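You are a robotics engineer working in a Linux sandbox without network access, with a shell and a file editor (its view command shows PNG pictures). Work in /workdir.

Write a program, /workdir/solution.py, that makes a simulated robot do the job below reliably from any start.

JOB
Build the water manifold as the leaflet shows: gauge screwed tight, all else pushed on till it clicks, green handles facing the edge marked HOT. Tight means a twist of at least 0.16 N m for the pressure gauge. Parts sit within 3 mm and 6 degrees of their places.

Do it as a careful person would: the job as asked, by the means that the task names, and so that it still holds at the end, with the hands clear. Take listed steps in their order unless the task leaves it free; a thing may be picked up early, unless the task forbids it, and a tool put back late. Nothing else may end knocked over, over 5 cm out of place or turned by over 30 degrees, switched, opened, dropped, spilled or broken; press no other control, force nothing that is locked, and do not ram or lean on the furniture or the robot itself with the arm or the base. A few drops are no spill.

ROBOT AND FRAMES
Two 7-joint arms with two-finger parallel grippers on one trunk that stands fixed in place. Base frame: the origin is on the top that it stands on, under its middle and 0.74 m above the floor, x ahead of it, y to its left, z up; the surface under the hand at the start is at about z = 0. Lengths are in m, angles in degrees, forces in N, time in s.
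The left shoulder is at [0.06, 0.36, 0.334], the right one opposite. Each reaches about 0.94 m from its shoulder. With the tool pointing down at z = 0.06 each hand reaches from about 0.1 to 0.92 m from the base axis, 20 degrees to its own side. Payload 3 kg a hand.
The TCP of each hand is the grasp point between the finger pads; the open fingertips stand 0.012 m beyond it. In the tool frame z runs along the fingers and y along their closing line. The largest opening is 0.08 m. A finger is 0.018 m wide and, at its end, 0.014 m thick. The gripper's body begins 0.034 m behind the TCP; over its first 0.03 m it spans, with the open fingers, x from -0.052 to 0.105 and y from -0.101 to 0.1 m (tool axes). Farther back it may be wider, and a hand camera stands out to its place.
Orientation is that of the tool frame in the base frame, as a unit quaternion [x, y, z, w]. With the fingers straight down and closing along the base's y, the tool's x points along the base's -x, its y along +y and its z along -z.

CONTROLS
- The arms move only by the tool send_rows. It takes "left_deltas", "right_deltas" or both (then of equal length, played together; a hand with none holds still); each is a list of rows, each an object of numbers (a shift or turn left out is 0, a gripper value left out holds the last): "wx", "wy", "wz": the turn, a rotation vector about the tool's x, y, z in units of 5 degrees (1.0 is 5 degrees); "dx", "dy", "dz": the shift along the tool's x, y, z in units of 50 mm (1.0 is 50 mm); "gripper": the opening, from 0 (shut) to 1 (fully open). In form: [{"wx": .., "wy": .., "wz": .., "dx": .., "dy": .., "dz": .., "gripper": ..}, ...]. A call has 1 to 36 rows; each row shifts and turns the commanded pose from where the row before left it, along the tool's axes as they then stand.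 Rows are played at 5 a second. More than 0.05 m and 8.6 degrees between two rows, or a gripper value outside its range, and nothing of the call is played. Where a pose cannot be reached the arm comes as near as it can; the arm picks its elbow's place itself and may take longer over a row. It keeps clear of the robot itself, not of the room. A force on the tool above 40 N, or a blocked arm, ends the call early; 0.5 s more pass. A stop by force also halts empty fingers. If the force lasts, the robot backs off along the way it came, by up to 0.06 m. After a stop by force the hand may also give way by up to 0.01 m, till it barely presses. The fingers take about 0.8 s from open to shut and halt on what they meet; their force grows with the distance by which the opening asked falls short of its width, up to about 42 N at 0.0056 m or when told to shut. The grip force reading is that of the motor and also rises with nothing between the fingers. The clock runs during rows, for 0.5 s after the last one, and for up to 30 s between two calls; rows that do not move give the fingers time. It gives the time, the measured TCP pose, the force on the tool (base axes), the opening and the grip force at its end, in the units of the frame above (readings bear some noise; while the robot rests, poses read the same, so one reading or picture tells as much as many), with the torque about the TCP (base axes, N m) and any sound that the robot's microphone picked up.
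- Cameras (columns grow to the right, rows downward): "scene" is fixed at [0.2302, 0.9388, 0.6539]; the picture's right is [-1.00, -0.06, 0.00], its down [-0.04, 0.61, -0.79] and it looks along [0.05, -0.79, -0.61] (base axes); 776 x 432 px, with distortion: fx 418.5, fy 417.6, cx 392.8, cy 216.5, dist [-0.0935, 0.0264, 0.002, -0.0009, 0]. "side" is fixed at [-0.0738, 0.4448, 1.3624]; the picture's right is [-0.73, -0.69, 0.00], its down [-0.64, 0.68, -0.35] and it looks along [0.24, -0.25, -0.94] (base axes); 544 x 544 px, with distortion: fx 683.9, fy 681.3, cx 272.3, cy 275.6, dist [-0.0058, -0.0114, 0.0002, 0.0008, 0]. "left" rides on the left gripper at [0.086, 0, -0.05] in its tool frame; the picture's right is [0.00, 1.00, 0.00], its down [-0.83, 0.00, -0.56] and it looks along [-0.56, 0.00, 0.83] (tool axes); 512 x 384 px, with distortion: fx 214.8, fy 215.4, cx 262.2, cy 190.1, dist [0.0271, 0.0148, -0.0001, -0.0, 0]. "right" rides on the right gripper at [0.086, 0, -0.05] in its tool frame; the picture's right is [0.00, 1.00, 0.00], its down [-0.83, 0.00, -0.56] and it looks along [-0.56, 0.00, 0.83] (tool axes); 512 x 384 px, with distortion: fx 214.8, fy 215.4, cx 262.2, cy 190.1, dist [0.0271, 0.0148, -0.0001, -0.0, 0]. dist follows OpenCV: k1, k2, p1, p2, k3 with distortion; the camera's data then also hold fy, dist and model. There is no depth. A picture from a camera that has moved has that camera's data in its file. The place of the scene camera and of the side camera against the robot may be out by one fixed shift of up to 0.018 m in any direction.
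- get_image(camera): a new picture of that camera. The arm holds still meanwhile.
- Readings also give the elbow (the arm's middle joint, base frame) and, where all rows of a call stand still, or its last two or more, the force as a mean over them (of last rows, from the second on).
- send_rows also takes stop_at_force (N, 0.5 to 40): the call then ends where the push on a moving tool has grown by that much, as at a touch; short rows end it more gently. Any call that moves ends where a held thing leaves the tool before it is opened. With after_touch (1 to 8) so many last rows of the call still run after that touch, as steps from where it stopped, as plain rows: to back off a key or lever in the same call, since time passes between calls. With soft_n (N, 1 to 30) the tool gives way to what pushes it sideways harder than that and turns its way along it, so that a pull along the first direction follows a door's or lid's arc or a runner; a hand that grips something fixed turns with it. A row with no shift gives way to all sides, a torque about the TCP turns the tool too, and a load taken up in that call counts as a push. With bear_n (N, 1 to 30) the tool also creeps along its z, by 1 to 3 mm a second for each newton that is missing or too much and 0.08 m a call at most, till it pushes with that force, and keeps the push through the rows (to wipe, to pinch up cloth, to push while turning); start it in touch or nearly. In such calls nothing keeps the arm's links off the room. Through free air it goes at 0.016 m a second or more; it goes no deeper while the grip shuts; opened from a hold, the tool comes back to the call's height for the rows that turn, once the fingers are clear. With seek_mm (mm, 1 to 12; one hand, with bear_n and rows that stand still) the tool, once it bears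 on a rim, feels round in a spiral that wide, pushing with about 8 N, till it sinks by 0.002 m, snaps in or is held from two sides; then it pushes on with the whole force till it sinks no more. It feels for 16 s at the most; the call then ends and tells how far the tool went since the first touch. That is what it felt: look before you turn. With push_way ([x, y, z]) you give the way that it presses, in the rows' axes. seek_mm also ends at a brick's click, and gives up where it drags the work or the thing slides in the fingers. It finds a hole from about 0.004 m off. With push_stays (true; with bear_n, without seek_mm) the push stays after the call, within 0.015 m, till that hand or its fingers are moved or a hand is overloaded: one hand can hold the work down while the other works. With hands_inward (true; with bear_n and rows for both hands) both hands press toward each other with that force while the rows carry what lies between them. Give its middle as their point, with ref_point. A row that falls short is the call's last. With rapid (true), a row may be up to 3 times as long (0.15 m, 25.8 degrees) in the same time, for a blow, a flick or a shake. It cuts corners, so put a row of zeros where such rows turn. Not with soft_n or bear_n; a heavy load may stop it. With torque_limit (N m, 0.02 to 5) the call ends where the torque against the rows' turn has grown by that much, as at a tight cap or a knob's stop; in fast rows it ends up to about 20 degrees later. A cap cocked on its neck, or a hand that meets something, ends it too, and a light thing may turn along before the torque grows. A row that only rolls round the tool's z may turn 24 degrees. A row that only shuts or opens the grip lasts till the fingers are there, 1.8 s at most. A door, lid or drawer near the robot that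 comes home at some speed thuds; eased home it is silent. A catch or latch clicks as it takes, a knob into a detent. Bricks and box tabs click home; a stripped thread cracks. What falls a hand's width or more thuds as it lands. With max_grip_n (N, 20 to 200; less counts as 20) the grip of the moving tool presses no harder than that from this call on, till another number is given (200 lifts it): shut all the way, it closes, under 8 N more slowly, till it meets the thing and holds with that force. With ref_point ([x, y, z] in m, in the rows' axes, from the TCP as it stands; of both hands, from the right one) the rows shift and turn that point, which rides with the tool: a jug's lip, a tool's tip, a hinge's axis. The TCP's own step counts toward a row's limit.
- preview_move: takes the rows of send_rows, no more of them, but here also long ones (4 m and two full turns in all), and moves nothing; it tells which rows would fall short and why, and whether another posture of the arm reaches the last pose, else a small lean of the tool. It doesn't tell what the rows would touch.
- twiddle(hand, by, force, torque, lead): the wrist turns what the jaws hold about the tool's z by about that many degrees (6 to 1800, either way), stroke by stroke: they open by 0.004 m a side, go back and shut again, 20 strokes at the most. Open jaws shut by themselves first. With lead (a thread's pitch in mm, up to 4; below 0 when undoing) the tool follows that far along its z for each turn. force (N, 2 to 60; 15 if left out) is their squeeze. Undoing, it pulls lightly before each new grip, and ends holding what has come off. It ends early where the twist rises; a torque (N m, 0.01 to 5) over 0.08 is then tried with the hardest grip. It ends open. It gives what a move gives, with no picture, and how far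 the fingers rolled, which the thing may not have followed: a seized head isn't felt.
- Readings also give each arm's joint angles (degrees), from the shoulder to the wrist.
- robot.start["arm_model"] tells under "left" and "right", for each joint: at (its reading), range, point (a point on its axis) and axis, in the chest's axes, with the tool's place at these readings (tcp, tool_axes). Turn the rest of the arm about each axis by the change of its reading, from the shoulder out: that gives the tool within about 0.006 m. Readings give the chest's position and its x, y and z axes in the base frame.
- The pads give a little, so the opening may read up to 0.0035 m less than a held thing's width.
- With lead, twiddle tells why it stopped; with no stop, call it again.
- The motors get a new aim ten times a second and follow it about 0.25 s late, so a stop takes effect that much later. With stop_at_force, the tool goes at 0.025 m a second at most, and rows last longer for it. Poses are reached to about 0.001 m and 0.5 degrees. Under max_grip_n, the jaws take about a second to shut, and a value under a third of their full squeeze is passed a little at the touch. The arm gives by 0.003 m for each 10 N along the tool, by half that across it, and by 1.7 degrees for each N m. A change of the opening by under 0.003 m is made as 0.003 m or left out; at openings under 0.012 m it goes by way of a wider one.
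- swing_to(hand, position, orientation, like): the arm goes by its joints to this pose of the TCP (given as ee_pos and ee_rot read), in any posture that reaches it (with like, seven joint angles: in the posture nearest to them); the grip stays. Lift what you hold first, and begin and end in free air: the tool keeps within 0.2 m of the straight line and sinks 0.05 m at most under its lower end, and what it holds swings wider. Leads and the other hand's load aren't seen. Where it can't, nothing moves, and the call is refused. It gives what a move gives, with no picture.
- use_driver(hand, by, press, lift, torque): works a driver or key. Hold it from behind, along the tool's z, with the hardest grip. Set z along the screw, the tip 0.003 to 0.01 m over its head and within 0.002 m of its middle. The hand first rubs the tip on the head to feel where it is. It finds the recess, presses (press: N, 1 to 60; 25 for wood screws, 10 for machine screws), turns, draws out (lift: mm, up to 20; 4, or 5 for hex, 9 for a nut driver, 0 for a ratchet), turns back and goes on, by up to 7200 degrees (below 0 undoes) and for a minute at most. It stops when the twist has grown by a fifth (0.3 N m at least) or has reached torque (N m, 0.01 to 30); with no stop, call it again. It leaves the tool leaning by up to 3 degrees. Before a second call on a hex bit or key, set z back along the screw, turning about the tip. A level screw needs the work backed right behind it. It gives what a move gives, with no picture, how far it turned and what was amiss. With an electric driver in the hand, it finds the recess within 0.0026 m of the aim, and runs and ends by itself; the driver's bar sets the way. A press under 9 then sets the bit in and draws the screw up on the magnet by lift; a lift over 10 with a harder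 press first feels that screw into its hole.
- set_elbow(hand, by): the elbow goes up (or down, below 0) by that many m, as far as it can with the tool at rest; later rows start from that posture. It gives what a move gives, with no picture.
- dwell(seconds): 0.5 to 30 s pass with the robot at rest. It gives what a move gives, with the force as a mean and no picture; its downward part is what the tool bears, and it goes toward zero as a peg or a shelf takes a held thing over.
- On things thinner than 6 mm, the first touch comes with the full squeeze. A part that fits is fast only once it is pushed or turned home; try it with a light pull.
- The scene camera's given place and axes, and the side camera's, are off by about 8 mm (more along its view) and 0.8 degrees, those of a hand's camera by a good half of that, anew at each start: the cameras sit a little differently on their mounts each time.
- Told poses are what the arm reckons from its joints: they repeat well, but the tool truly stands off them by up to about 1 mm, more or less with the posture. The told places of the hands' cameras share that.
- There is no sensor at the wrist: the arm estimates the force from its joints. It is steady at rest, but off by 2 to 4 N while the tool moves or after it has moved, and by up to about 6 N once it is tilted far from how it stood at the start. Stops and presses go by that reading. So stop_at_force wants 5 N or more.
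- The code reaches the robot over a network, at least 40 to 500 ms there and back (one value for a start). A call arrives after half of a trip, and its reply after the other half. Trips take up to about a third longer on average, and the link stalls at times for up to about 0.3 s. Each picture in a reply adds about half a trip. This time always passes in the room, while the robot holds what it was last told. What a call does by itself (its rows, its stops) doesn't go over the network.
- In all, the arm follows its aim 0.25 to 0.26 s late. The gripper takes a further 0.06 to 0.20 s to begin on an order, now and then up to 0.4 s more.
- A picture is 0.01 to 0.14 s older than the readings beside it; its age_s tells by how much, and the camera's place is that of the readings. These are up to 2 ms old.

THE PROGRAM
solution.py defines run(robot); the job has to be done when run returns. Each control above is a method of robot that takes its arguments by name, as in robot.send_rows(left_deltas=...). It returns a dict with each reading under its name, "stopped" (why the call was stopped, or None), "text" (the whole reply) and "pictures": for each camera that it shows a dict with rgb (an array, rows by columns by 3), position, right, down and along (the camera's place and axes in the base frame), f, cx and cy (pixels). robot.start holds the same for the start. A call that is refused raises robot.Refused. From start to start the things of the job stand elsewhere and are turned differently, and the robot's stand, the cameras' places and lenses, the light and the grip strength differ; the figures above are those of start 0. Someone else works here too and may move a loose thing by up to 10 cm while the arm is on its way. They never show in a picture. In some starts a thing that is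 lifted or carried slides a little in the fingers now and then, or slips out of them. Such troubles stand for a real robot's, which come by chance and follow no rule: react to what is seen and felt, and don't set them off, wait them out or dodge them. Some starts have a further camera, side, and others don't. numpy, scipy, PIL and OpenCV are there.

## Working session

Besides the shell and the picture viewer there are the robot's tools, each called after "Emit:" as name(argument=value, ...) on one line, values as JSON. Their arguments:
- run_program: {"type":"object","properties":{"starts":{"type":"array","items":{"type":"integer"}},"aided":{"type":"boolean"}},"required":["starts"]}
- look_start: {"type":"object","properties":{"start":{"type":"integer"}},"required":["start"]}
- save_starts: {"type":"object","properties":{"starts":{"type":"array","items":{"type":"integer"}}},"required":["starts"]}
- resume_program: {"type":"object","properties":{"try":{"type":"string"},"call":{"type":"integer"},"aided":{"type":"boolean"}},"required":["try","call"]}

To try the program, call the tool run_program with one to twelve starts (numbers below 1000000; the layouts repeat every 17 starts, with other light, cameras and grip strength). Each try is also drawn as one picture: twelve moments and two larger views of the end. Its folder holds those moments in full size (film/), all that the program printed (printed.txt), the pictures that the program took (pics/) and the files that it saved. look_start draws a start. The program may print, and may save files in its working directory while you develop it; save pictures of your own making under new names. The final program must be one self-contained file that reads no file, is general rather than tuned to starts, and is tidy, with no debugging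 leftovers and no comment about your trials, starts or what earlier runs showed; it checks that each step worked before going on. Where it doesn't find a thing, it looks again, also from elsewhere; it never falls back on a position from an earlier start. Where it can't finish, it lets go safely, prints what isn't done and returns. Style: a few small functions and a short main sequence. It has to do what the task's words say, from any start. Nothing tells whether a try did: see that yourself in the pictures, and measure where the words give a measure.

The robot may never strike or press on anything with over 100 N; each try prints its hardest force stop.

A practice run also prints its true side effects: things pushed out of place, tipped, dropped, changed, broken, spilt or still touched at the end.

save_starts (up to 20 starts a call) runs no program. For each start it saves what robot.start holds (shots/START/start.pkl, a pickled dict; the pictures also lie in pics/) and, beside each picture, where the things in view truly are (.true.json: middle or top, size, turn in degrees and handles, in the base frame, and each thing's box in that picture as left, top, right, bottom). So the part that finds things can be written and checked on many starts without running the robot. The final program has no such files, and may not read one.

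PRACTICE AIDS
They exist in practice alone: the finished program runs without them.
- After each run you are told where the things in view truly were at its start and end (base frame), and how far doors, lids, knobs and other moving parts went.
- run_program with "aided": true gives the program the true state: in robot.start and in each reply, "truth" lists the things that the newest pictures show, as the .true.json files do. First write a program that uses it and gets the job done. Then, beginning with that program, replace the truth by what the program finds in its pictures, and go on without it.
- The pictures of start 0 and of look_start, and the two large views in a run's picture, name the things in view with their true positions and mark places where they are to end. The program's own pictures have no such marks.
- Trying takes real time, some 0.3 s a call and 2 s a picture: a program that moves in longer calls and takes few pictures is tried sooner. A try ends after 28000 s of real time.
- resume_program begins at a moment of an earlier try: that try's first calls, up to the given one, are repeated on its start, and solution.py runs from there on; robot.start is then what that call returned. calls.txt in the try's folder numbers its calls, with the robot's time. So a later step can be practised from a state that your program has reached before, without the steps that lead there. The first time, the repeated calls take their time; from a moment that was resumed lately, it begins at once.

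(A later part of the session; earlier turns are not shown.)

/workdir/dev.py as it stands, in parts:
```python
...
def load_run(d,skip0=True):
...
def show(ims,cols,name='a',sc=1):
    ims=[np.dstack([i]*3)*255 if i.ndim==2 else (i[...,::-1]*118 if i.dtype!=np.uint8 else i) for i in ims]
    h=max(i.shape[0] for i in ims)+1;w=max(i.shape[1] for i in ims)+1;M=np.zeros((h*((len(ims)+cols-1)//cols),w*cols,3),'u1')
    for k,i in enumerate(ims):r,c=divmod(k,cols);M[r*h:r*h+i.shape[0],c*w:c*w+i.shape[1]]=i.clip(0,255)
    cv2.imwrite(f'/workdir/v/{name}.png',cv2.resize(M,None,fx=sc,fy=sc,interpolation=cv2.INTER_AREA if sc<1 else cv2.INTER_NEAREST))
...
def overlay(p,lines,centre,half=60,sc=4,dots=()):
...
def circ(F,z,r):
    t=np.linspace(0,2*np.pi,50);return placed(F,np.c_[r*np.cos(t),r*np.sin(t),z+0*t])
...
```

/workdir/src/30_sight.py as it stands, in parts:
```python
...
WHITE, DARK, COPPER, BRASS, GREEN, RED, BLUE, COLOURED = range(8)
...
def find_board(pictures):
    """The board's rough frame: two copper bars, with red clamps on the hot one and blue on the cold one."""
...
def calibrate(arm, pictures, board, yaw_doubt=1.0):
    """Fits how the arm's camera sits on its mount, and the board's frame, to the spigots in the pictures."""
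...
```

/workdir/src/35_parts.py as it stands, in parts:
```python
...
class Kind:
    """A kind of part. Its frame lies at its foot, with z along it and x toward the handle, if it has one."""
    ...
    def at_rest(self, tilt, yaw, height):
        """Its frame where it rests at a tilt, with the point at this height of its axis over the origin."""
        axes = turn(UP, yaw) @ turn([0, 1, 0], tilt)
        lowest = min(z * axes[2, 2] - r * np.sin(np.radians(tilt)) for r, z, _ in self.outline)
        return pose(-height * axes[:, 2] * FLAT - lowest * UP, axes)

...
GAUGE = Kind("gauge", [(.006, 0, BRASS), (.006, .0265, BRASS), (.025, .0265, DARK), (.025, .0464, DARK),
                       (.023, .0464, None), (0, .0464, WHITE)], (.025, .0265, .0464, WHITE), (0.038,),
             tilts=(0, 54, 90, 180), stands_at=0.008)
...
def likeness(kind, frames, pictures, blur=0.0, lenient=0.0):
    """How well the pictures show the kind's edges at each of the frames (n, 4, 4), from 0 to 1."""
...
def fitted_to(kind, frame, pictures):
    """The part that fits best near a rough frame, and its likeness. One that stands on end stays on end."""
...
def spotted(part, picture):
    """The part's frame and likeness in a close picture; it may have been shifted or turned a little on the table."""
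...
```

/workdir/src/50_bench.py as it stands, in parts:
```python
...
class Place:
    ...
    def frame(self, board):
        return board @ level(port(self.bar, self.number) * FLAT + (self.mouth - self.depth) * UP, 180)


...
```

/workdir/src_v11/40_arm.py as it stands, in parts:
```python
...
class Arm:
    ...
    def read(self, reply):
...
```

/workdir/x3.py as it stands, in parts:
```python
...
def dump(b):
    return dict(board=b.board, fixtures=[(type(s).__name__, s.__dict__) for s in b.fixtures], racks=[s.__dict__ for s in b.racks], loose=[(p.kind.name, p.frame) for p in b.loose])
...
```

```bash
cd /workdir && cat src/60_plan.py; ./lg.sh 051_start7 . 170 | sed -n 1,200p | grep -nE "pic|hover|found|put down|load|rough" | sed -n 1,140p | tail -90; grep -n "gauge" runs/051_start7/*.txt | head; ls runs/051_start7
```

```text
# ---------------------------------------------------------------- planning a move

FINGER_ROOM, HOVER, STRIDE = 0.008, 0.03, 0.03


@dataclass
class Station:
    """Tool frames that the arm can follow in straight lines from a posture: from above down to the work, or on."""
    track: np.ndarray
    joints: np.ndarray
    cost: float

    @property
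    def tool(self):
        return self.track[3]


@dataclass
class Move:
    """An arm's grasp on a part that suits a goal."""
    arm: Arm
    part: Part
    grasp: Station
    goal: partial
    cost: float


def open_for(kind):
    return 2 * (kind.body[0] + FINGER_ROOM)


def open_round(load):
    """The opening that goes round a load; one that is taken aslant needs more."""
    if not load.aslant:
        return open_for(load.kind)
    x, y, _, radius = load.balls().T
    return min(2 * (np.abs(y) + radius)[np.abs(x) < 0.011 + radius].max(initial=0) + 0.016, OPEN)


def lift(part):
    return 0.055 if part.tilt < 25 and part.kind not in (VALVE, STOP) else 0.07


def descent(tool, rise):
    return [shifted(tool, height * UP) for height in np.linspace(rise, 0, 4)]


def best_station(arm, tracks, costs, balls, solids, near=None):
    """The best of the tracks that the arm can follow with these balls on its tool, or None."""
    if not len(tracks):
        return None
    tracks = np.array(tracks)
    ends = [carried(balls, tracks[:, k]) for k in {3, tracks.shape[1] - 1}]
    room = np.min([room_gap(at, solids) for at in ends]
                  + [ball_gap(at[:, :len(hand_balls(0))], FEET) - FOOT_ROOM for at in ends], 0)
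    tried = sum((np.abs(tracks[:, 3] - frame)[:, :3] < [0.3, 0.3, 0.3, 0.04]).all((1, 2)) for frame in arm.bench.tried)
    costs = costs + 150 * np.maximum(0.008 - room, 0) + 4 * tried
    usable = (room > 0.002) & (tried < 2)
    stations = []
    for k in np.argsort(costs):
        if usable[k] and len(stations) < 3:
            joints, cost = arm.posture_for(tracks[k], balls, solids, near=near)
            if joints is not None:
                stations.append(Station(tracks[k], joints, cost + costs[k]))
    return min(stations, key=lambda station: station.cost, default=None)


def grasps(part, aslant):
    """Groups of tool frames that hold a part, with what speaks against each group; a group holds it alike."""
    kind, axes = part.kind, part.frame[:3, :3]
    if part.tilt < 25:
        heights, leans = kind.grips, [0] if kind is GAUGE and part.on_end else [0, 15, 30, -15, -30, 42, -42]
        leans += [] if part.on_end else [part.tilt, -part.tilt]
    elif part.tilt > 168:
        heights, leans = [0.008, 0.036] if kind is GAUGE else [kind.length - kind.grips[-1]], [0, 30, 45, 60, -20, -28]
    else:
        heights, leans = kind.grips[::-1] + kind.other_grips, [0, 20, 35, 45, -20, -28] + [10, -10] * aslant
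    for height, lean in itertools.product(heights, leans):
        centre = placed(part.frame, height * UP)
        lowest = 0.0145 * np.cos(np.radians(lean)) + 0.0095 * np.sin(np.radians(abs(lean)))
        centre[2] = max(centre[2], (part.balls() @ [0, 0, 1, -1]).min() + lowest, lowest)
        against = 0.015 * abs(lean) + 0.4 * (lean < 0) + 1.0 * (abs(lean) > 30 and part.on_end)
        against += 0.3 * heights.index(height)
        if not part.on_end:
            for yaw in range(0, 360, 5 if aslant else 180):
                off_middle = abs(height - kind.length / 2) * abs(np.sin(np.radians(yaw)))
                unsteady = 100 * off_middle + 2 * abs(np.sin(np.radians(2 * yaw)))
                if off_middle < 0.02:
                    yield [pose(centre, attitude(heading(axes[:, 2]) + yaw, lean))], against + unsteady
        elif kind.handle:
            for spin, cost in ((0, 0), (20, 0.8), (-20, 0.8), (35, 1.5), (-35, 1.5), (180, 3), (150, 4), (210, 4)):
                yield [pose(centre, attitude(heading(-axes[:, 0]) + spin, lean))], against + cost
        else:
            yield [pose(centre, attitude(yaw, lean)) for yaw in range(0, 360, 10)], against


def seat(arm, load, place, near=None):
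    """The station at which a load, given in the tool's frame, sits at its place."""
    kind, balls = load.kind, hand_balls(open_for(load.kind))
    if kind is GAUGE:
        if angle_between(load.frame[:3, 2], -UP) > 3 or norm(load.middle[:2]) > 0.0025:
            return None
        balls = np.vstack([np.c_[balls[:, :3] @ turn(UP, spin), balls[:, 3]] for spin in range(0, 360, 30)])
    tools = [place.frame(arm.board) @ level(np.zeros(3), spin) @ inverse(load.frame)
             for spin in ([0] if kind.handle else range(0, 360, 15))]
    costs = np.array([0.004 * angle_between(tool[:3, 0], -arm.board[:3, 0])
                      + 0.04 * max(angle_between(tool[:3, 2], -UP) - 32, 0) for tool in tools])
    tracks = [descent(tool, place.depth + HOVER) for tool in tools]
    return best_station(arm, tracks, costs, balls, arm.bench.solids(but=place.part), near)


def rest(arm, load, holes, spots, near=None):
    """The station at which a load can be set down: upright if it may be, in an empty hole of its rack or on a spot."""
    kind, bench = load.kind, arm.bench
    rests = [(hole.foot, 0, 0) for hole in holes if hole.kind is kind and room_over(hole.foot, bench.things()) > 0.012]
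    tilts = [0] * (kind is not GAUGE) + [90, -90, 100, -100, 108, -108] + [180] * (180 in kind.tilts)
    rests += [(spot, tilt, 1 + abs(tilt) / 20 + rank / 10) for rank, spot in enumerate(spots) for tilt in tilts]
    rests = [(spot, tilt, cost) for spot, tilt, cost in rests if abs(tilt) == 90 or not load.aslant]
    held_tilt = heading((attitude(0) @ load.frame[:3, 2])[[2, 0]])
    tracks, costs, next_grasps = [], [], []
    for (spot, tilt, cost), yaw in itertools.product(rests, range(0, 360, 20)):
        axes = attitude(yaw, tilt - held_tilt)
        handle, _, along = (axes @ load.frame[:3, :3]).T
        if axes[2, 2] < -0.25 and not (kind.handle and handle[2] < -0.35):
            foot = spot + kind.at_rest(angle_between(along, UP), heading(along), kind.length / 2)[:3, 3]
            tracks.append(descent(pose(foot - axes @ load.foot, axes), 0.06))
            costs.append(cost + (0.01 * angle_between(handle, -bench.board[:3, 0]) if kind.handle else 0))
            next_grasps.append(pose(spot + 0.03 * (along * FLAT + UP), attitude(heading(along), 45)) if along[2] < 0.9
                               else level(UP))
    if not tracks:
        return None
    cramped = room_gap(carried(hand_balls(OPEN), np.array(next_grasps)), bench.solids()) < 0.01
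    balls = hand_balls(open_round(load))
    return best_station(arm, tracks, np.array(costs) + 5 * cramped, balls, bench.solids(), near)


def set_aside(bench, point, beyond=0.0):
    """The goal of setting a load down well in the open, near the point but beyond this distance from it."""
    points = grid(bench.board, (0.2, 0.42), 0.01)
    points = points[bench.in_the_open(points) & (norm(points - point, axis=-1) > beyond)]
    room = room_over(points, bench.racks + bench.things(), (0.01, 0.1, 0.2))
    points, spots = points[np.argsort(norm(points - point, axis=1) - 10 * np.minimum(room, 0.09))], []
    while len(points) and len(spots) < 6:
        spots.append(points[0])
        points = points[norm(points - points[0], axis=1) > 0.07]
    return partial(rest, holes=[hole for hole in bench.holes if norm(hole.foot - point) >= beyond], spots=spots)


def in_the_way(bench, part):
    """The parts that keep a hand from taking this one. Those in racks count only if it has fallen over."""
    near = [other for other in bench.loose if other is not part and norm(other.middle - part.middle) < 0.14
            and not (part.on_end and room_over(other.foot, bench.racks) < 0)]
    loose, bench.loose = bench.loose, [other for other in bench.loose if other not in near]
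    move, bench.loose = near and plan_aside(bench, [part], part.middle), loose
    balls = carried(hand_balls(open_round(part.in_hand(move.grasp.tool))), move.grasp.track) if move else None
    return [other for other in near if move and room_gap(balls, other.solids()).min() < 0.008]


def frees(bench, part, push, goals):
    """Whether a hand could take the part to one of the goals, once it is pushed this far."""
    before, part.frame = part.frame, shifted(part.frame, push)
    move, part.frame = plan(bench, [part], goals), before
    return move is not None


def ways_out(bench, part, goals):
    """(way, what speaks against it) for the pushes that free a part, or else bring it nearer to open table."""
    spacing, reach = 0.005, part.kind.radius + 0.003
    points = grid(level(part.middle * FLAT), 0.3, spacing)
    floor = bench.floor(part.middle)
    walls = [solid for solid in bench.racks + bench.things(but=part) if not (floor and solid is bench.fixtures[0])]
    room = room_over(points, walls, [floor + 0.01])
    left = np.where(bench.in_the_open(points, but=part), 0.0, 9.0)
    for _ in range(90):
        beside = ndimage.grey_erosion(left, structure=-norm(grid(np.eye(4), spacing, spacing), axis=-1))
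        left = np.minimum(left, beside + 0.03 * ramp(room, reach + 0.004, reach - 0.004))
    ways = np.array([turn(UP, yaw)[:, 0] for yaw in range(0, 360, 15)])
    cells = len(points) // 2 + ways.T[:2, :, None] * np.linspace(0, STRIDE, 7) / spacing
    ahead, room_ahead = (ndimage.map_coordinates(values, cells, order=1) for values in (left, room))
    clear = room_ahead.min(1) >= np.minimum(room_ahead[:, 0], reach) - 0.001
    gain = np.minimum((ahead[:, 0] - ahead[:, -1]) / STRIDE, 1)
    freeing = np.array([ok and frees(bench, part, STRIDE * way, goals) for way, ok in zip(ways, clear)])
    against = np.where(freeing, 4 - 3 * ndimage.uniform_filter1d(freeing * 1.0, 3, mode="wrap") - gain, 7 - 3 * gain)
    return [(ways[k], against[k]) for k in np.flatnonzero(freeing | clear & (gain > 0))]


def shove(arm, load, part, ways, near=None):
    """The station from which a long load, with its foot low behind a part, pushes the part along one of the ways."""
    balls, tracks, costs = part.balls(), [], []
    top, floor = (balls @ [0, 0, 1, 1]).max(), arm.bench.floor(part.middle)
    overhang = 0.42 if top < floor + 0.035 else 0.05  # a tall part would tip if it were pushed at its top
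    sway = 12 if load.kind is ARRESTOR else 6  # a slanting load may swing in the fingers, the more so if heavy
    for (way, against), yaw, lean in itertools.product(ways, range(0, 360, 15), range(-60, 65, 15)):
        axes = attitude(yaw, lean)
        along = axes @ load.frame[:3, 2]
        if along[2] > 0.75 and -0.55 < along @ way < overhang:
            low = floor + 0.004 + load.kind.radius * norm(along[:2])
            meets_at = (top - low) / along[2] if along @ way > 0.05 else 0.005
            behind = ((part.middle - balls[:, :3]) @ way + balls[:, 3]).max() + load.kind.radius + 0.005
            foot = (part.middle - behind * way - meets_at * along) * FLAT + low * UP
            tool = pose(foot - axes @ load.foot, axes)
            tracks.append(descent(tool, 0.05) + [shifted(tool, k * (STRIDE + 0.005) * way) for k in (0.5, 1)])
            costs.append(against + sway * norm(along[:2]) + 0.5 * abs(axes[:, 0] @ way) + 1.0 * (along @ way > 0.05))
    balls = np.vstack([hand_balls(2 * load.kind.body[0]), load.balls()])
    return best_station(arm, tracks, np.array(costs), balls, arm.bench.solids(but=part), near)


def plan(bench, parts, goals, aslant=False):
    """The easiest move that takes one of the parts so that one of the goals can be met, or None.

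    A goal gives the station for an arm and its load, or None; earlier goals are preferred.
    """
    best, stations = None, {}
    idle = {arm: np.allclose(arm.joints, PARKED[arm.hand], atol=10) for arm in bench.arms.values()}
    options = [(against + 2 * norm(part.foot - FOOT[arm.hand]) + 0.3 * idle[arm], arm, part, tools)
               for part in parts for tools, against in grasps(part, aslant) for arm in bench.arms.values()]
    for against, arm, part, tools in sorted(options, key=lambda option: option[0]):
        if best and against + (10 if aslant else 1.2) > best.cost:
            break
        balls = hand_balls(open_round(part.in_hand(tools[0])))
        grasp = best_station(arm, [descent(tool, lift(part)) for tool in tools], 0, balls, bench.solids())
        if grasp is None:
            continue
        load = part.in_hand(grasp.tool)
        for rank, goal in enumerate(goals):
            key = (arm, goal, part.kind, *np.round(load.frame[:3, [2, 3, 0 if part.kind.handle else 2]], 3).ravel())
            if key not in stations:
                stations[key] = goal(arm, load)
            if stations[key]:
                cost = against + grasp.cost + stations[key].cost + rank
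                cost += 0.002 * np.abs(grasp.joints - stations[key].joints).sum()
                if best is None or cost < best.cost:
                    best = Move(arm, part, grasp, goal, cost)
    return best


def plan_aside(bench, parts, point, beyond=0.0):
    """A move that sets one of the parts down in the open; taking it aslant is the last resort."""
    goals = [set_aside(bench, point, beyond)]
    return plan(bench, parts, goals) or plan(bench, [part for part in parts if not part.on_end], goals, aslant=True)
4:## hover gauge 0.563 [ 0.37 -0.194 0.008] | est [ 370.2 -193.9 8. ] 90.0
11:## rough gauge 0.402 [ 0.37 -0.287 0.01 ] 180.0
16:## rough gauge 0.357 [ 0.273 -0.04 0.032] 93.506
18:## found gauge 0.147 mid [320.3 -22.8 25. ] axis [-0.03 -1. 0. ] x [ 0.02 -0. -1. ]
19:## found gauge 0.117 mid [301.8 -87.4 61.1] axis [ 0.17 -0.98 0.05] x [ 0.01 -0.05 -1. ]
21:## rough gauge 0.345 [ 0.293 -0.032 0.046] 59.659
22:## rough gauge 0.338 [ 0.275 -0.044 0.044] 88.874
23:## rough gauge 0.309 [ 0.266 -0.034 0.03 ] 63.961
24:## rough gauge 0.21 [ 0.305 -0.043 0.089] 45.673
26:## rough gauge 0.187 [0.252 0.484 0.04 ] 92.053
27:## rough gauge 0.175 [0.242 0.469 0.038] 86.176
28:## rough gauge 0.155 [0.267 0.485 0.029] 113.678
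29:## rough gauge 0.138 [0.25 0.452 0.042] 96.226
30:## rough gauge 0.137 [0.389 0.485 0.027] 108.526
31:## rough gauge 0.135 [0.277 0.483 0.028] 113.959
33:## rough gauge 0.449 [ 0.406 -0.366 0.01 ] 180.0
35:## found gauge 0.301 mid [ 407.8 -367.9 10. ] axis [ 0. 0. -1.] x [-1. 0. -0.]
36:## found gauge 0.137 mid [ 392.2 -368.1 28.4] axis [-0.94 -0.03 -0.34] x [ 0.34 0.02 -0.94]
37:## found gauge 0.132 mid [ 397.4 -392.2 21.6] axis [-0.43 -0.89 -0.13] x [ 0.06 0.11 -0.99]
38:## found gauge 0.129 mid [ 396.2 -348.6 28.9] axis [-0.58 0.81 0.02] x [-0.01 0.02 -1. ]
41:## hover gauge 0.303 [ 0.408 -0.368 0.046] | est [ 407.1 -368.1 46.4] 270.0
47:## load gauge 
48:## put down [ 0.517 -0.221 0.025] 90.0
54:## rough gauge 0.275 [ 0.26 -0.161 0.087] 59.397
56:## found gauge 0.181 mid [ 262.4 -101.3 64.2] axis [-0.83 0.52 0.21] x [-0.17 0.12 -0.98]
57:## found gauge 0.135 mid [ 292.9 -152.2 28.2] axis [ 0.21 0.95 -0.22] x [-0.04 -0.21 -0.98]
58:## found gauge 0.094 mid [ 213.4 -190.7 10. ] axis [ 0. 0. -1.] x [-1. 0. -0.]
60:## rough gauge 0.274 [ 0.483 -0.232 0.025] 90.0
62:## found gauge 0.266 mid [ 483.1 -231.6 23.9] axis [-0.94 -0.34 0. ] x [-0. -0. -1.]
63:## found gauge 0.14 mid [ 525.6 -216. 25. ] axis [0.94 0.34 0. ] x [ 0. -0. -1.]
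64:## found gauge 0.119 mid [ 480.2 -214.1 29.4] axis [-0.97 0.22 0.15] x [-0.14 0.04 -0.99]
65:## found gauge 0.116 mid [ 501.1 -223. 10. ] axis [ 0. 0. -1.] x [-1. 0. -0.]
68:## hover gauge 0.175 [ 0.517 -0.219 0.024] | est [ 515.9 -218.8 23.9] -66.2
72:## rough gauge 0.265 [ 0.483 -0.232 0.025] 90.0
74:## found gauge 0.268 mid [ 483.1 -231.7 24. ] axis [-0.94 -0.34 -0. ] x [ 0. 0. -1.]
75:## found gauge 0.14 mid [ 525.4 -215.8 25. ] axis [0.94 0.35 0. ] x [-0. 0. -1.]
76:## found gauge 0.132 mid [ 479.2 -220.1 25. ] axis [-1. 0.04 0. ] x [ 0. 0.01 -1. ]
77:## found gauge 0.115 mid [ 501. -222.6 10. ] axis [ 0. 0. -1.] x [-1. 0. -0.]
80:## hover gauge 0.171 [ 0.517 -0.219 0.024] | est [ 516. -219. 24.1] 110.0
85:## rough gauge 0.265 [ 0.483 -0.232 0.025] 90.0
87:## found gauge 0.264 mid [ 482.8 -231.7 25. ] axis [-0.94 -0.34 0. ] x [ 0. -0. -1.]
88:## found gauge 0.134 mid [ 524.6 -216.2 25. ] axis [0.94 0.34 0. ] x [-0. 0. -1.]
89:## found gauge 0.12 mid [ 480.1 -219.4 25. ] axis [-1. 0.07 -0. ] x [ 0. 0.01 -1. ]
90:## found gauge 0.115 mid [ 495.1 -249.4 25. ] axis [-0.51 -0.86 0. ] x [-0. 0. -1.]
93:## hover gauge 0.171 [ 0.517 -0.219 0.025] | est [ 513.8 -220. 25. ] 20.3
96:## rough gauge 0.293 [ 0.257 -0.159 0.088] 61.734
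99:## found gauge 0.149 mid [283.2 -96.3 86.6] axis [-0.07 0.72 0.69] x [ 0.11 0.69 -0.72]
100:## found gauge 0.136 mid [ 296.2 -153.1 28.3] axis [ 0.15 0.96 -0.23] x [-0.04 -0.22 -0.97]
101:## found gauge 0.133 mid [ 196.4 -193.1 31.8] axis [-1. -0.01 -0. ] x [ 0. 0. -1.]
102:## found gauge 0.101 mid [ 204.2 -179.7 21.7] axis [-0.75 0.66 -0.1 ] x [ 0.07 -0.06 -1. ]
104:## rough gauge 0.269 [ 0.483 -0.232 0.025] 90.0
106:## found gauge 0.255 mid [ 482.5 -231.8 25. ] axis [-0.94 -0.34 0. ] x [ 0. -0. -1.]
107:## found gauge 0.136 mid [ 525.1 -216.3 25. ] axis [0.94 0.34 0. ] x [-0. 0. -1.]
108:## found gauge 0.121 mid [ 479.5 -218.2 25. ] axis [-0.99 0.11 0. ] x [ 0. 0.01 -1. ]
109:## found gauge 0.116 mid [ 501. -223. 10.] axis [ 0. 0. -1.] x [-1. 0. -0.]
112:## hover gauge 0.165 [ 0.517 -0.219 0.025] | est [ 513.7 -219.5 25. ] 20.7
116:## rough gauge 0.268 [ 0.483 -0.232 0.025] 90.0
118:## found gauge 0.267 mid [ 483.1 -231.9 24.1] axis [-0.94 -0.35 -0. ] x [ 0. 0. -1.]
119:## found gauge 0.142 mid [ 526.3 -216. 25. ] axis [ 0.94 0.33 -0. ] x [ 0. -0. -1.]
120:## found gauge 0.125 mid [ 479.9 -219. 25. ] axis [-1. 0.08 0. ] x [ 0. 0.01 -1. ]
121:## found gauge 0.111 mid [ 499. -223.1 10. ] axis [ 0. 0. -1.] x [-1. 0. -0.]
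124:## hover gauge 0.171 [ 0.517 -0.219 0.024] | est [ 515.8 -219.3 24.1] 113.5
129:## rough gauge 0.267 [ 0.483 -0.232 0.025] 90.0
131:## found gauge 0.265 mid [ 482.8 -231.6 25. ] axis [-0.94 -0.34 -0. ] x [ 0. -0. -1.]
132:## found gauge 0.145 mid [ 525.8 -215.9 25. ] axis [0.95 0.33 0. ] x [ 0. -0. -1.]
133:## found gauge 0.131 mid [ 479.2 -219.6 25. ] axis [-1. 0.06 -0. ] x [ 0. 0.01 -1. ]
134:## found gauge 0.115 mid [ 500.3 -222.4 10. ] axis [ 0. 0. -1.] x [-1. 0. -0.]
137:## hover gauge 0.173 [ 0.517 -0.219 0.025] | est [ 514.2 -219.6 25. ] 20.4
runs/051_start7/log.txt:23:## hover gauge 0.563 [ 0.37  -0.194  0.008] | est [ 370.2 -193.9    8. ] 90.0
runs/051_start7/log.txt:28:## TROUBLE the gauge slipped out of the left hand 
runs/051_start7/log.txt:32:## frames gauge 45338
runs/051_start7/log.txt:33:## rough gauge 0.402 [ 0.37  -0.287  0.01 ] 180.0
runs/051_start7/log.txt:39:## frames gauge 1623
runs/051_start7/log.txt:41:## rough gauge 0.357 [ 0.273 -0.04   0.032] 93.506
runs/051_start7/log.txt:45:## frames gauge 2348
runs/051_start7/log.txt:46:## found gauge 0.147 mid [320.3 -22.8  25. ] axis [-0.03 -1.    0.  ] x [ 0.02 -0.   -1.  ]
runs/051_start7/log.txt:47:## found gauge 0.117 mid [301.8 -87.4  61.1] axis [ 0.17 -0.98  0.05] x [ 0.01 -0.05 -1.  ]
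runs/051_start7/log.txt:49:## rough gauge 0.345 [ 0.293 -0.032  0.046] 59.659
calls.txt
film
film.png
log.txt
pics
printed.txt
solution.py
truth.pkl
```

```bash
cd /workdir && grep -nE "pic|hover|found gauge 0.2|put down|load|TROUBLE" runs/051_start7/log.txt | sed -n 20,75p | cut -c1-120; cat mont.py; ls runs/051_start7/pics | grep png | tr '\n' ' '
```

```text
23:## hover gauge 0.563 [ 0.37  -0.194  0.008] | est [ 370.2 -193.9    8. ] 90.0
28:## TROUBLE the gauge slipped out of the left hand 
29:66 pic 20 left
30:69 pic 21 left
31:73 pic 22 left
35:79 pic 23 left
37:83 pic 24 left
38:87 pic 25 left
42:92 pic 26 left
43:95 pic 27 left
44:99 pic 28 left
53:105 pic 29 left
54:107 pic 30 left
55:109 pic 31 left
63:114 pic 32 right
64:116 pic 33 right
65:118 pic 34 right
68:120 pic 35 right
69:123 pic 36 right
70:127 pic 37 right
78:132 pic 38 right
79:## hover gauge 0.303 [ 0.408 -0.368  0.046] | est [ 407.1 -368.1   46.4] 270.0
84:142 pic 39 right
86:## load gauge 
87:## put down [ 0.517 -0.221  0.025] 90.0
92:150 pic 40 right
93:153 pic 41 right
94:157 pic 42 right
97:161 pic 43 right
98:164 pic 44 right
99:167 pic 45 right
106:172 pic 46 right
107:175 pic 47 right
108:179 pic 48 right
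110:## found gauge 0.266 mid [ 483.1 -231.6   23.9] axis [-0.94 -0.34  0.  ] x [-0. -0. -1.]
116:184 pic 49 right
117:## hover gauge 0.175 [ 0.517 -0.219  0.024] | est [ 515.9 -218.8   23.9] -66.2
118:## TROUBLE the gauge is not where it was 
119:188 pic 50 right
121:191 pic 51 right
122:195 pic 52 right
125:198 pic 53 right
126:201 pic 54 right
127:205 pic 55 right
129:## found gauge 0.268 mid [ 483.1 -231.7   24. ] axis [-0.94 -0.34 -0.  ] x [ 0.  0. -1.]
135:210 pic 56 right
136:## hover gauge 0.171 [ 0.517 -0.219  0.024] | est [ 516.  -219.    24.1] 110.0
137:## TROUBLE the gauge is not where it was 
138:213 pic 57 right
141:216 pic 58 right
142:220 pic 59 right
145:223 pic 60 right
146:226 pic 61 right
147:230 pic 62 right
149:## found gauge 0.264 mid [ 482.8 -231.7   25. ] axis [-0.94 -0.34  0.  ] x [ 0. -0. -1.]
155:235 pic 63 right
import sys,cv2,numpy as np
out=sys.argv[1]; cols=int(sys.argv[2]); sc=float(sys.argv[3]); fs=sys.argv[4:]
ims=[cv2.imread(f) for f in fs]
ims=[cv2.resize(i,None,fx=sc,fy=sc,interpolation=cv2.INTER_AREA if sc<1 else cv2.INTER_CUBIC) for i in ims]
h=max(i.shape[0] for i in ims); w=max(i.shape[1] for i in ims)
rows=(len(ims)+cols-1)//cols
M=np.zeros((rows*h,cols*w,3),np.uint8)
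for k,(i,f) in enumerate(zip(ims,fs)):
    r,c=divmod(k,cols); M[r*h:r*h+i.shape[0],c*w:c*w+i.shape[1]]=i
    cv2.putText(M,f[-28:],(c*w+3,r*h+12),0,0.4,(0,255,255),1)
cv2.imwrite(out,M)
000_left.png 000_right.png 000_scene.png 000_side.png 005_right.png 007_right.png 009_right.png 013_right.png 018_right.png 024_right.png 029_right.png 033_right.png 035_right.png 038_right.png 045_left.png 048_left.png 051_left.png 057_left.png 060_left.png 062_left.png 065_left.png 070_left.png 076_left.png 084_left.png 088_left.png 093_left.png 101_left.png 105_left.png 110_left.png 116_left.png 120_left.png 124_left.png 131_left.png 134_left.png 136_left.png 142_right.png 144_right.png 146_right.png 149_right.png 152_right.png 156_right.png 162_right.png 173_right.png 182_right.png 185_right.png 190_right.png 195_right.png 198_right.png 201_right.png 207_right.png 210_right.png 214_right.png 220_right.png 224_right.png 227_right.png 232_right.png 236_right.png 239_right.png 243_right.png 249_right.png 252_right.png 255_right.png 259_right.png 263_right.png 266_right.png 270_right.png 276_right.png 280_right.png 283_right.png 287_right.png 292_right.png 296_right.png 299_right.png 305_right.png 308_right.png 312_right.png 317_right.png 322_right.png 325_right.png 329_right.png 333_right.png 336_right.png 340_right.png 345_right.png 349_right.png 352_right.png 356_right.png 359_right.png 362_right.png 367_right.png 372_right.png 
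```

```bash
cd /workdir && P=runs/051_start7/pics; python mont.py v/m.png 2 1.3 $P/207_right.png $P/210_right.png $P/214_right.png $P/220_right.png
```

```text
(no output)
```

View /workdir/v/m.png

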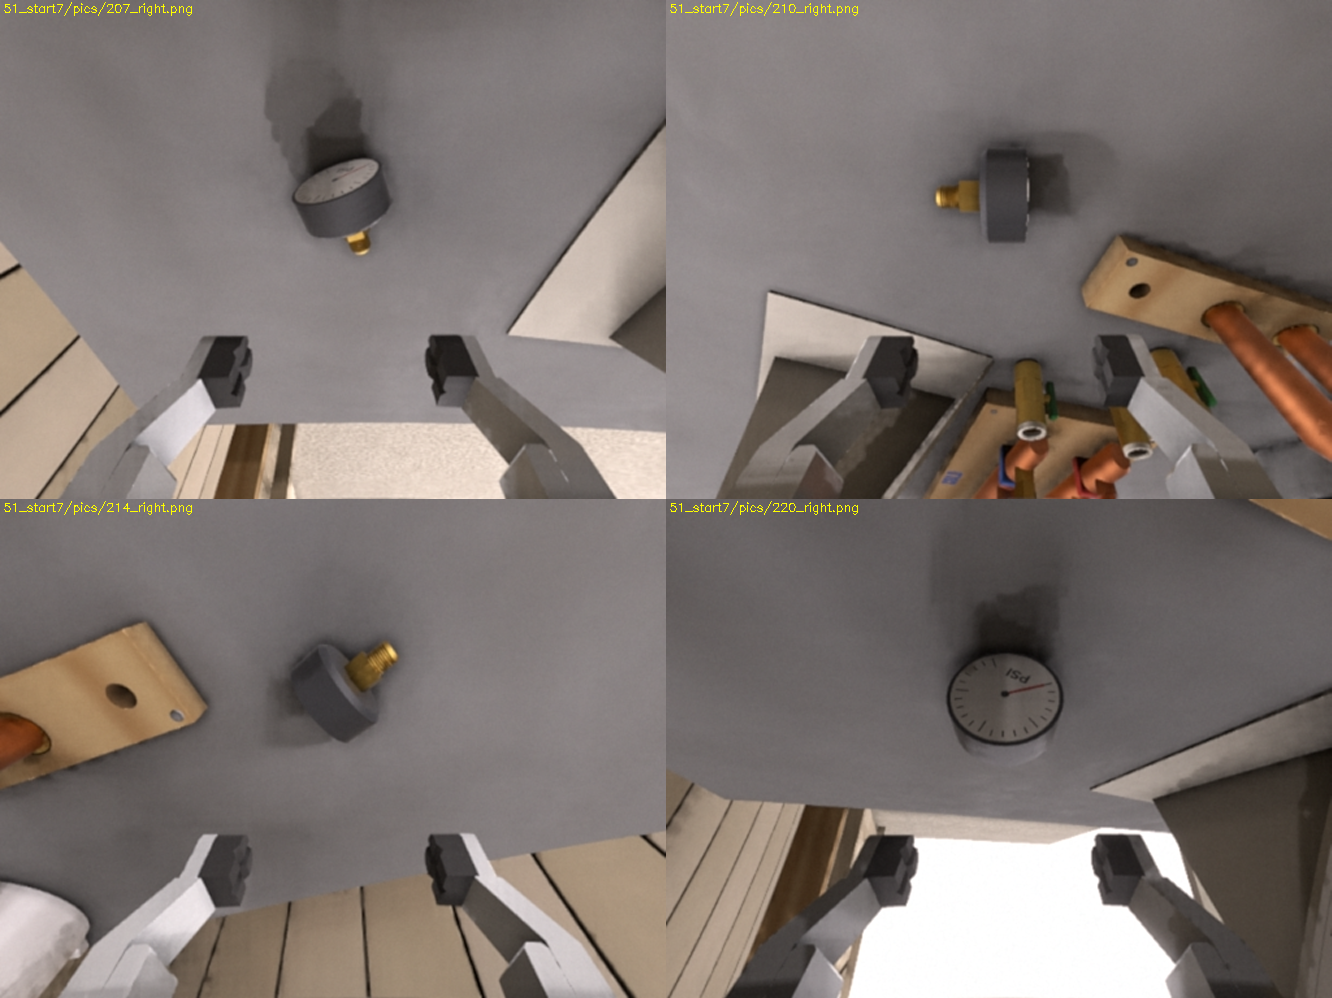

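```bash
cd /workdir && cat dev.py | head -70; cat mk.sh ed.py; cat runs/051_start7/pics/220_right.json | head -40; sed -n 1,60p t29.py
```

```text
import glob
exec(''.join(open(f).read() for f in sorted(glob.glob('/workdir/src/[0-8]*.py'))))
np.set_printoptions(suppress=True,linewidth=200,precision=3)
A=np.array
import json,types,pickle,time
MOUNT=None
def load_run(d,skip0=True):
    global MOUNT
    st=pickle.load(open('/workdir/shots/0/start.pkl','rb'));p=st['pictures']['right']
    MOUNT=pose([.0864,0,-.0505],np.transpose([[0,1,0],[-.827,0,-.562],[-.562,0,.827]]))
    arms={h:types.SimpleNamespace(hand=h,mount_error=np.zeros(6),casts=[],opening=.08,tool=None,load=None) for h in HANDS};P=[]
    for f in sorted(glob.glob(d+'/pics/*t.png')):
        if skip0 and '/000_' in f:continue
        j=json.load(open(f[:-4]+'.json'));j['rgb']=cv2.imread(f)[:,:,::-1];a=arms[f[:-4].split('_')[-1]]
        a.tool=pose(j['position'],np.transpose([j['right'],j['down'],j['along']]))@np.linalg.inv(MOUNT)
        P.append(Picture(j,a));P[-1].name=f
    return arms,P
def show(ims,cols,name='a',sc=1):
    ims=[np.dstack([i]*3)*255 if i.ndim==2 else (i[...,::-1]*118 if i.dtype!=np.uint8 else i) for i in ims]
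    h=max(i.shape[0] for i in ims)+1;w=max(i.shape[1] for i in ims)+1;M=np.zeros((h*((len(ims)+cols-1)//cols),w*cols,3),'u1')
    for k,i in enumerate(ims):r,c=divmod(k,cols);M[r*h:r*h+i.shape[0],c*w:c*w+i.shape[1]]=i.clip(0,255)
    cv2.imwrite(f'/workdir/v/{name}.png',cv2.resize(M,None,fx=sc,fy=sc,interpolation=cv2.INTER_AREA if sc<1 else cv2.INTER_NEAREST))
def truth(s):
    import fake;return fake.Fake(s%17,globals()).start['truth']
def overlay(p,lines,centre,half=60,sc=4,dots=()):
    c=p.project(centre).round().astype(int);M=np.float32([[sc,0,-(c[0]-half)*sc],[0,sc,-(c[1]-half)*sc]])
    im=cv2.warpAffine((p.rgb[...,::-1]*118).clip(0,255).astype('u1'),M,(2*half*sc,2*half*sc),flags=cv2.INTER_CUBIC)
    for l in lines:
        u=(p.project(l)-c+half)*sc
        if np.abs(u).max()<9000:cv2.polylines(im,[(u*16).astype(np.int32)],False,(255,255,0),1,cv2.LINE_AA,4)
    for d,col in dots:
        for u in ((p.project(d)-c+half)*sc).reshape(-1,2):cv2.circle(im,tuple(int(x) for x in u.clip(-99,9999)),1,col,-1)
    return im
def circ(F,z,r):
    t=np.linspace(0,2*np.pi,50);return placed(F,np.c_[r*np.cos(t),r*np.sin(t),z+0*t])
E11=np.r_[A([9.06,.81,8.54])/1e3,np.radians([.21,-.02,.3])]
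#!/bin/bash
# usage: mk.sh file...   (concatenate into solution.py)
cat "$@" > /workdir/solution.py
def sub(f,a,b):
    f='/workdir/src/'+f+'.py';s=open(f).read();assert s.count(a)==1,(f,s.count(a),a);open(f,'w').write(s.replace(a,b))
def between(f,a,b,new):
    f='/workdir/src/'+f+'.py';s=open(f).read();i=s.index(a);j=s.index(b,i) if b else len(s);open(f,'w').write(s[:i]+new+s[j:])
{"position": [0.3875, -0.266, 0.0987], "right": [-0.3394, 0.9406, 0.0016], "down": [0.437, 0.1562, 0.8857], "along": [0.833, 0.3013, -0.4641], "f": 214.8, "cx": 262.2, "cy": 190.1, "fy": 215.4, "dist": [0.0271, 0.0148, -0.0001, -0.0, 0], "model": "radial", "age_s": 0.045}from tb import *
from ih5 import files,meta
d='runs/048_start3';F=files(d);L=open(d+'/log.txt').read().split('\n')
b,left=state(3,VALVE,3)
for n in(2,5):b.places[0];pl=next(p for p in b.places if p.kind is VALVE and p.bar=='hot' and p.number==n);pl.part=Part(VALVE,pl.frame(b.board))
import re
for call,pos in((522,[303.3,342.5,69.9]),(571,[303.5,343.1,70.3]),(660,[305.3,343.2,70.4])):
    k=[int(m[2]) for l in L if (m:=re.match(r'(\d+) pic (\d+)',l)) and int(m[1])<call][-1]
    T=meta(F[k-1])[1];T[:3,3]=A(pos)/1e3;print(call,F[k-1],att(T))
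    B0=hand_balls(.0422);B=carried(B0,T[None])[0];S=b.fixtures+[s for p in b.places if p.part for s in p.part.solids()]
    G=A([[s.gap(B[i:i+1]) for s in S] for i in range(len(B))])
    for idx in np.argsort(G.ravel())[:4]:
        i,j=np.unravel_index(idx,G.shape);s=S[j];print('  ',round(G[i,j]*1e3,1),B0[i],type(s).__name__,getattr(s,'foot',getattr(s,'centre',0)),B[i,:3])
```

```bash
cd /workdir && cat > t30.py <<'E'
from dev import *
arms,P=load_run('runs/051_start7')
by={int(p.name.split('/')[-1][:3]):p for p in P}
R=[p for p in P if 'right' in p.name][:7]
b=find_board(R[:3]); b=calibrate(arms['right'],R,b); print(arms['right'].mount_error)
for n in (207,210,214,220): by[n].opening=.0656
V=[by[n] for n in (207,210,214)];H=by[220]
fr=GAUGE.at_rest(90,200,.0365); fr[:3,3]+=[.483,-.2316,0]
def test(kind,name):
    part,s=fitted_to(kind,fr,V)
    f,s2=spotted(part,H)
    print(name,round(s,3),part.middle*1e3,part.frame[:3,2],[round(likeness(kind,part.frame[None],[p])[0],3) for p in V],'hover',round(s2,3),round(likeness(kind,f[None],[H],0,.5)[0],3))
    return part
part=test(GAUGE,'old')
ims=[]
for p in V+[H]:
    L=[circ(part.frame,z,r) for r,z in((.006,0),(.006,.011),(.0085,.011),(.0085,.0225),(.021,.0225),(.025,.0265),(.025,.0464))]
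    ims.append(overlay(p,L,part.middle,50,5)); 
ims+=[overlay(p,[],part.middle,50,5) for p in V+[H]]
show(ims,4)
pickle.dump((arms['right'].mount_error,),open('/tmp/me.pkl','wb'))
E
python t30.py
```

```text
[ 0.001  0.    -0.003  0.003  0.002  0.005]
old 0.264 [ 483.019 -231.529   25.   ] [-0.94  -0.341  0.   ] [np.float64(0.291), np.float64(0.262), np.float64(0.224)] hover 0.172 0.334
```

View /workdir/v/a.png

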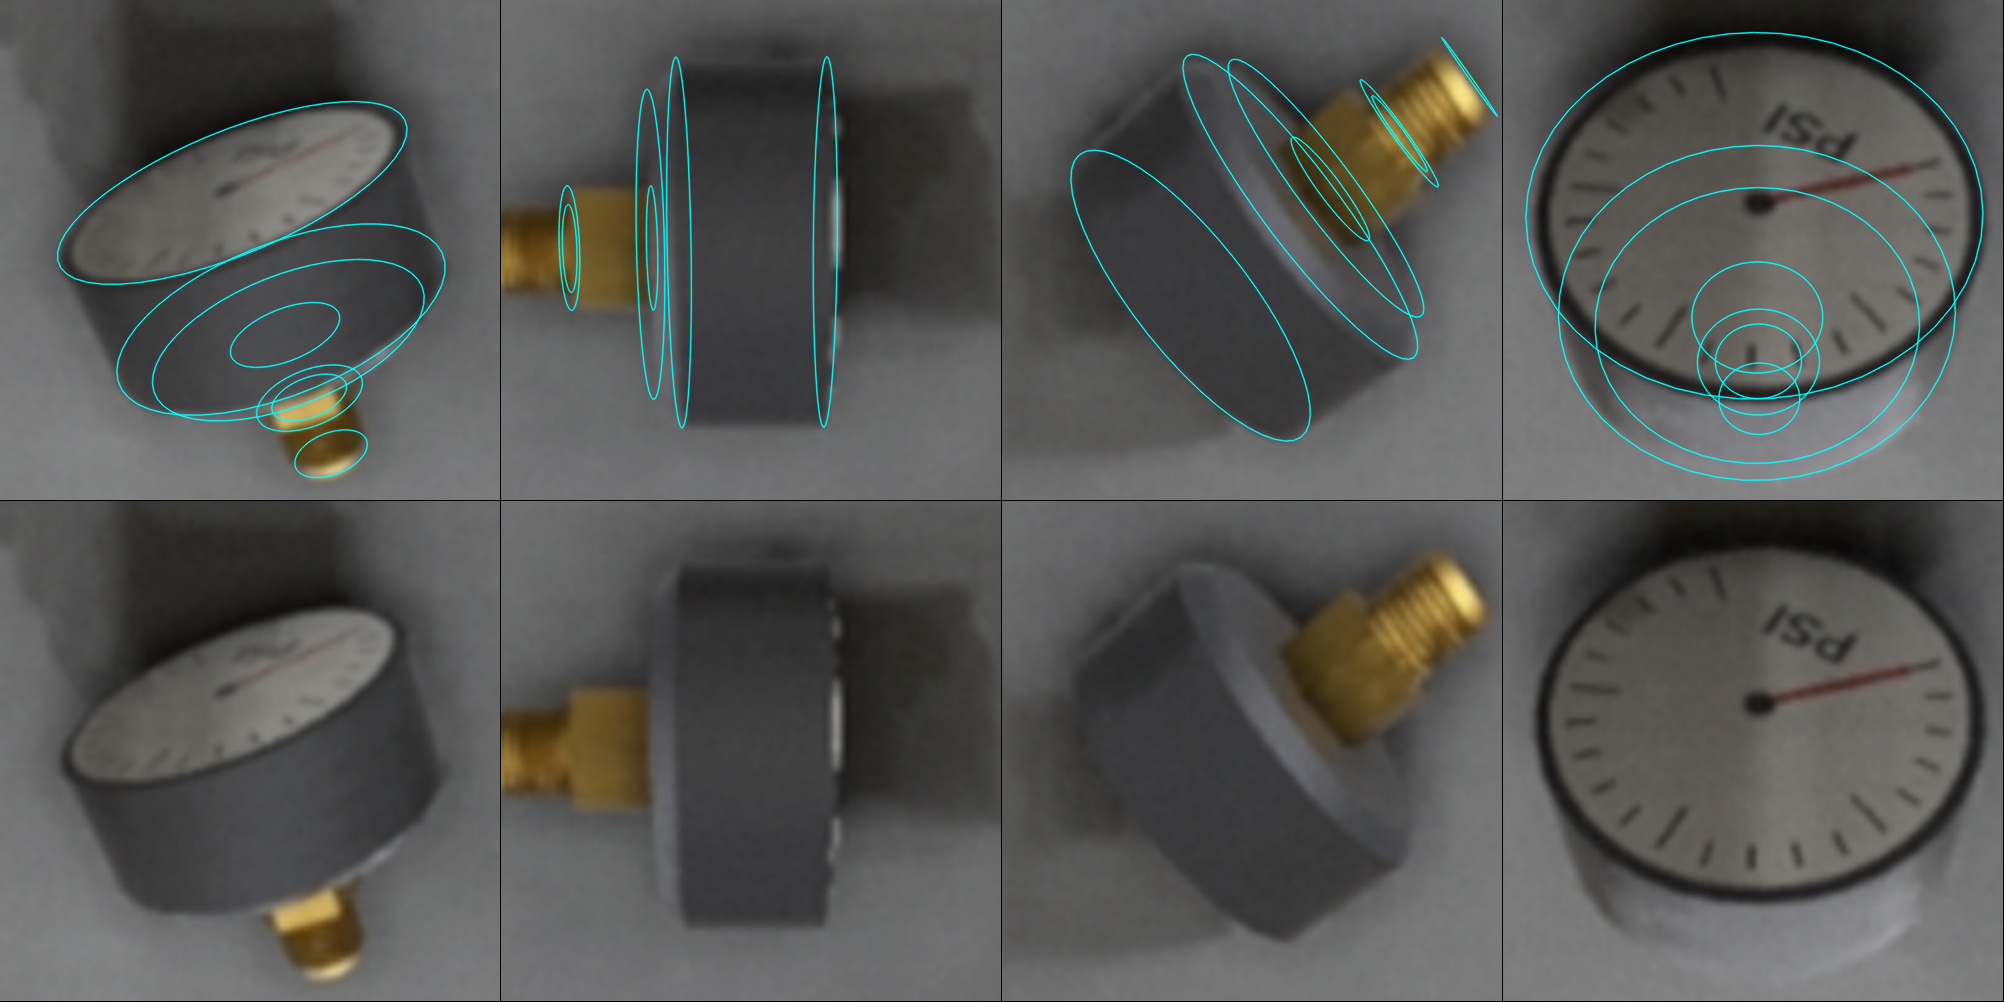

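```bash
cd /workdir && cat >> t30.py <<'E'
def K(out): return Kind("gauge",out+[(.025,.0464,DARK),(.023,.0464,None),(0,.0464,WHITE)],(.025,.0265,.0464,WHITE),(0.038,),tilts=(0,54,90,180),stands_at=.008)
G2=K([(.006,0,BRASS),(.006,.011,BRASS),(.0083,.011,BRASS),(.0083,.0235,BRASS),(.021,.0235,None),(.025,.0265,None)])
G3=K([(.006,0,BRASS),(.006,.011,BRASS),(.0083,.011,BRASS),(.0083,.0235,BRASS),(.022,.0235,DARK),(.025,.0265,DARK)])
G4=K([(.006,0,BRASS),(.006,.011,BRASS),(.0083,.011,BRASS),(.0083,.024,BRASS),(.025,.0265,DARK)])
for k,n in((G2,'G2'),(G3,'G3'),(G4,'G4')): test(k,n)
# face down case
V=[by[n] for n in (149,152,156)];H=by[162]
for p in V+[H]:p.opening=.0799
fr=GAUGE.at_rest(180,0,.0365); fr[:3,3]+=[.4078,-.3679,0]
for k,n in((GAUGE,'old'),(G2,'G2'),(G3,'G3'),(G4,'G4')): test(k,n)
E
python t30.py
```

```text
[ 0.001  0.    -0.003  0.003  0.002  0.005]
old 0.264 [ 483.019 -231.529   25.   ] [-0.94  -0.341  0.   ] [np.float64(0.291), np.float64(0.262), np.float64(0.224)] hover 0.172 0.334
G2 0.285 [ 482.244 -231.646   25.   ] [-0.939 -0.344  0.   ] [np.float64(0.279), np.float64(0.266), np.float64(0.294)] hover 0.172 0.333
G3 0.259 [ 482.422 -231.571   25.   ] [-0.937 -0.348 -0.   ] [np.float64(0.249), np.float64(0.241), np.float64(0.273)] hover 0.164 0.319
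G4 0.289 [ 482.377 -231.521   25.   ] [-0.939 -0.344  0.   ] [np.float64(0.277), np.float64(0.243), np.float64(0.33)] hover 0.168 0.326
old 0.301 [ 407.786 -367.952    9.95 ] [ 0.  0. -1.] [np.float64(0.302), np.float64(0.29), np.float64(0.309)] hover 0.303 0.413
G2 0.289 [ 407.546 -367.859    9.95 ] [ 0.  0. -1.] [np.float64(0.278), np.float64(0.273), np.float64(0.315)] hover 0.462 0.55
G3 0.273 [ 407.569 -367.894    9.95 ] [ 0.  0. -1.] [np.float64(0.277), np.float64(0.262), np.float64(0.281)] hover 0.384 0.483
G4 0.277 [ 407.559 -367.909    9.95 ] [ 0.  0. -1.] [np.float64(0.278), np.float64(0.269), np.float64(0.284)] hover 0.403 0.497
```

```bash
cd /workdir && python - <<'E'
import glob,re
for f in sorted(glob.glob('runs/0[3-5]*/log.txt')):
    L=open(f).read().split('\n');out=[]
    for i,l in enumerate(L):
        if l.startswith('## found gauge') and not L[i-1].startswith('## found'):
            m=re.match(r'## found gauge ([\d.]+) mid \[(.*?)\] axis \[(.*?)\]',l);out.append((m[1],round(float(m[3].split()[2]),1)))
        if l.startswith('## hover gauge'):
            s=l.split();
            if float(s[3])<.45: out.append(('H',s[3]))
    if out:print(f[5:-8],out)
E
```

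```text
034_start96 [('0.527', 1.0)]
045_start113 [('0.546', 0.6), ('0.563', 0.6)]
051_start15 [('0.345', -0.0), ('H', '0.215'), ('0.372', 0.0), ('H', '0.336'), ('0.394', 0.0), ('H', '0.301'), ('0.375', -0.0), ('H', '0.414')]
051_start7 [('0.147', 0.0), ('0.301', -1.0), ('H', '0.303'), ('0.181', 0.2), ('0.266', 0.0), ('H', '0.175'), ('0.268', -0.0), ('H', '0.171'), ('0.264', 0.0), ('H', '0.171'), ('0.149', 0.7), ('0.255', 0.0), ('H', '0.165'), ('0.267', -0.0), ('H', '0.171'), ('0.265', -0.0), ('H', '0.173')]
```

```bash
cd /workdir && python - <<'E'
s=open('t30.py').read()
s=s.replace("for k,n in((G2,'G2'),(G3,'G3'),(G4,'G4')): test(k,n)","G5=K([(.006,0,BRASS),(.006,.011,BRASS),(.0083,.011,BRASS),(.0083,.0265,BRASS),(.025,.0265,DARK)])\nG6=K([(.006,0,BRASS),(.006,.011,BRASS),(.0083,.011,BRASS),(.0083,.0235,BRASS),(.0083,.0265,None),(.025,.0265,DARK)])\nG7=K([(.006,0,BRASS),(.006,.011,BRASS),(.0083,.011,BRASS),(.0083,.0235,BRASS),(.0083,.0265,None),(.025,.0265,None)])\nfor k,n in((G5,'G5'),(G6,'G6'),(G7,'G7')): test(k,n)").replace("(G2,'G2'),(G3,'G3'),(G4,'G4')): test","(G5,'G5'),(G6,'G6'),(G7,'G7')): test")
open('t30.py','w').write(s)
E
python t30.py
```

```text
[ 0.001  0.    -0.003  0.003  0.002  0.005]
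old 0.264 [ 483.019 -231.529   25.   ] [-0.94  -0.341  0.   ] [np.float64(0.291), np.float64(0.262), np.float64(0.224)] hover 0.172 0.334
G5 0.249 [ 481.527 -231.816   25.   ] [-0.939 -0.343 -0.   ] [np.float64(0.235), np.float64(0.25), np.float64(0.156)] hover 0.169 0.326
G6 0.257 [ 481.945 -231.687   25.   ] [-0.94  -0.341  0.   ] [np.float64(0.264), np.float64(0.244), np.float64(0.219)] hover 0.168 0.326
G7 0.285 [ 482.244 -231.646   25.   ] [-0.939 -0.344  0.   ] [np.float64(0.279), np.float64(0.266), np.float64(0.294)] hover 0.172 0.333
old 0.301 [ 407.786 -367.952    9.95 ] [ 0.  0. -1.] [np.float64(0.302), np.float64(0.29), np.float64(0.309)] hover 0.303 0.413
G5 0.247 [ 407.606 -367.947    9.95 ] [ 0.  0. -1.] [np.float64(0.25), np.float64(0.241), np.float64(0.252)] hover 0.402 0.496
G6 0.261 [ 407.563 -367.882    9.95 ] [ 0.  0. -1.] [np.float64(0.262), np.float64(0.255), np.float64(0.268)] hover 0.403 0.497
G7 0.289 [ 407.546 -367.859    9.95 ] [ 0.  0. -1.] [np.float64(0.278), np.float64(0.273), np.float64(0.315)] hover 0.462 0.55
```

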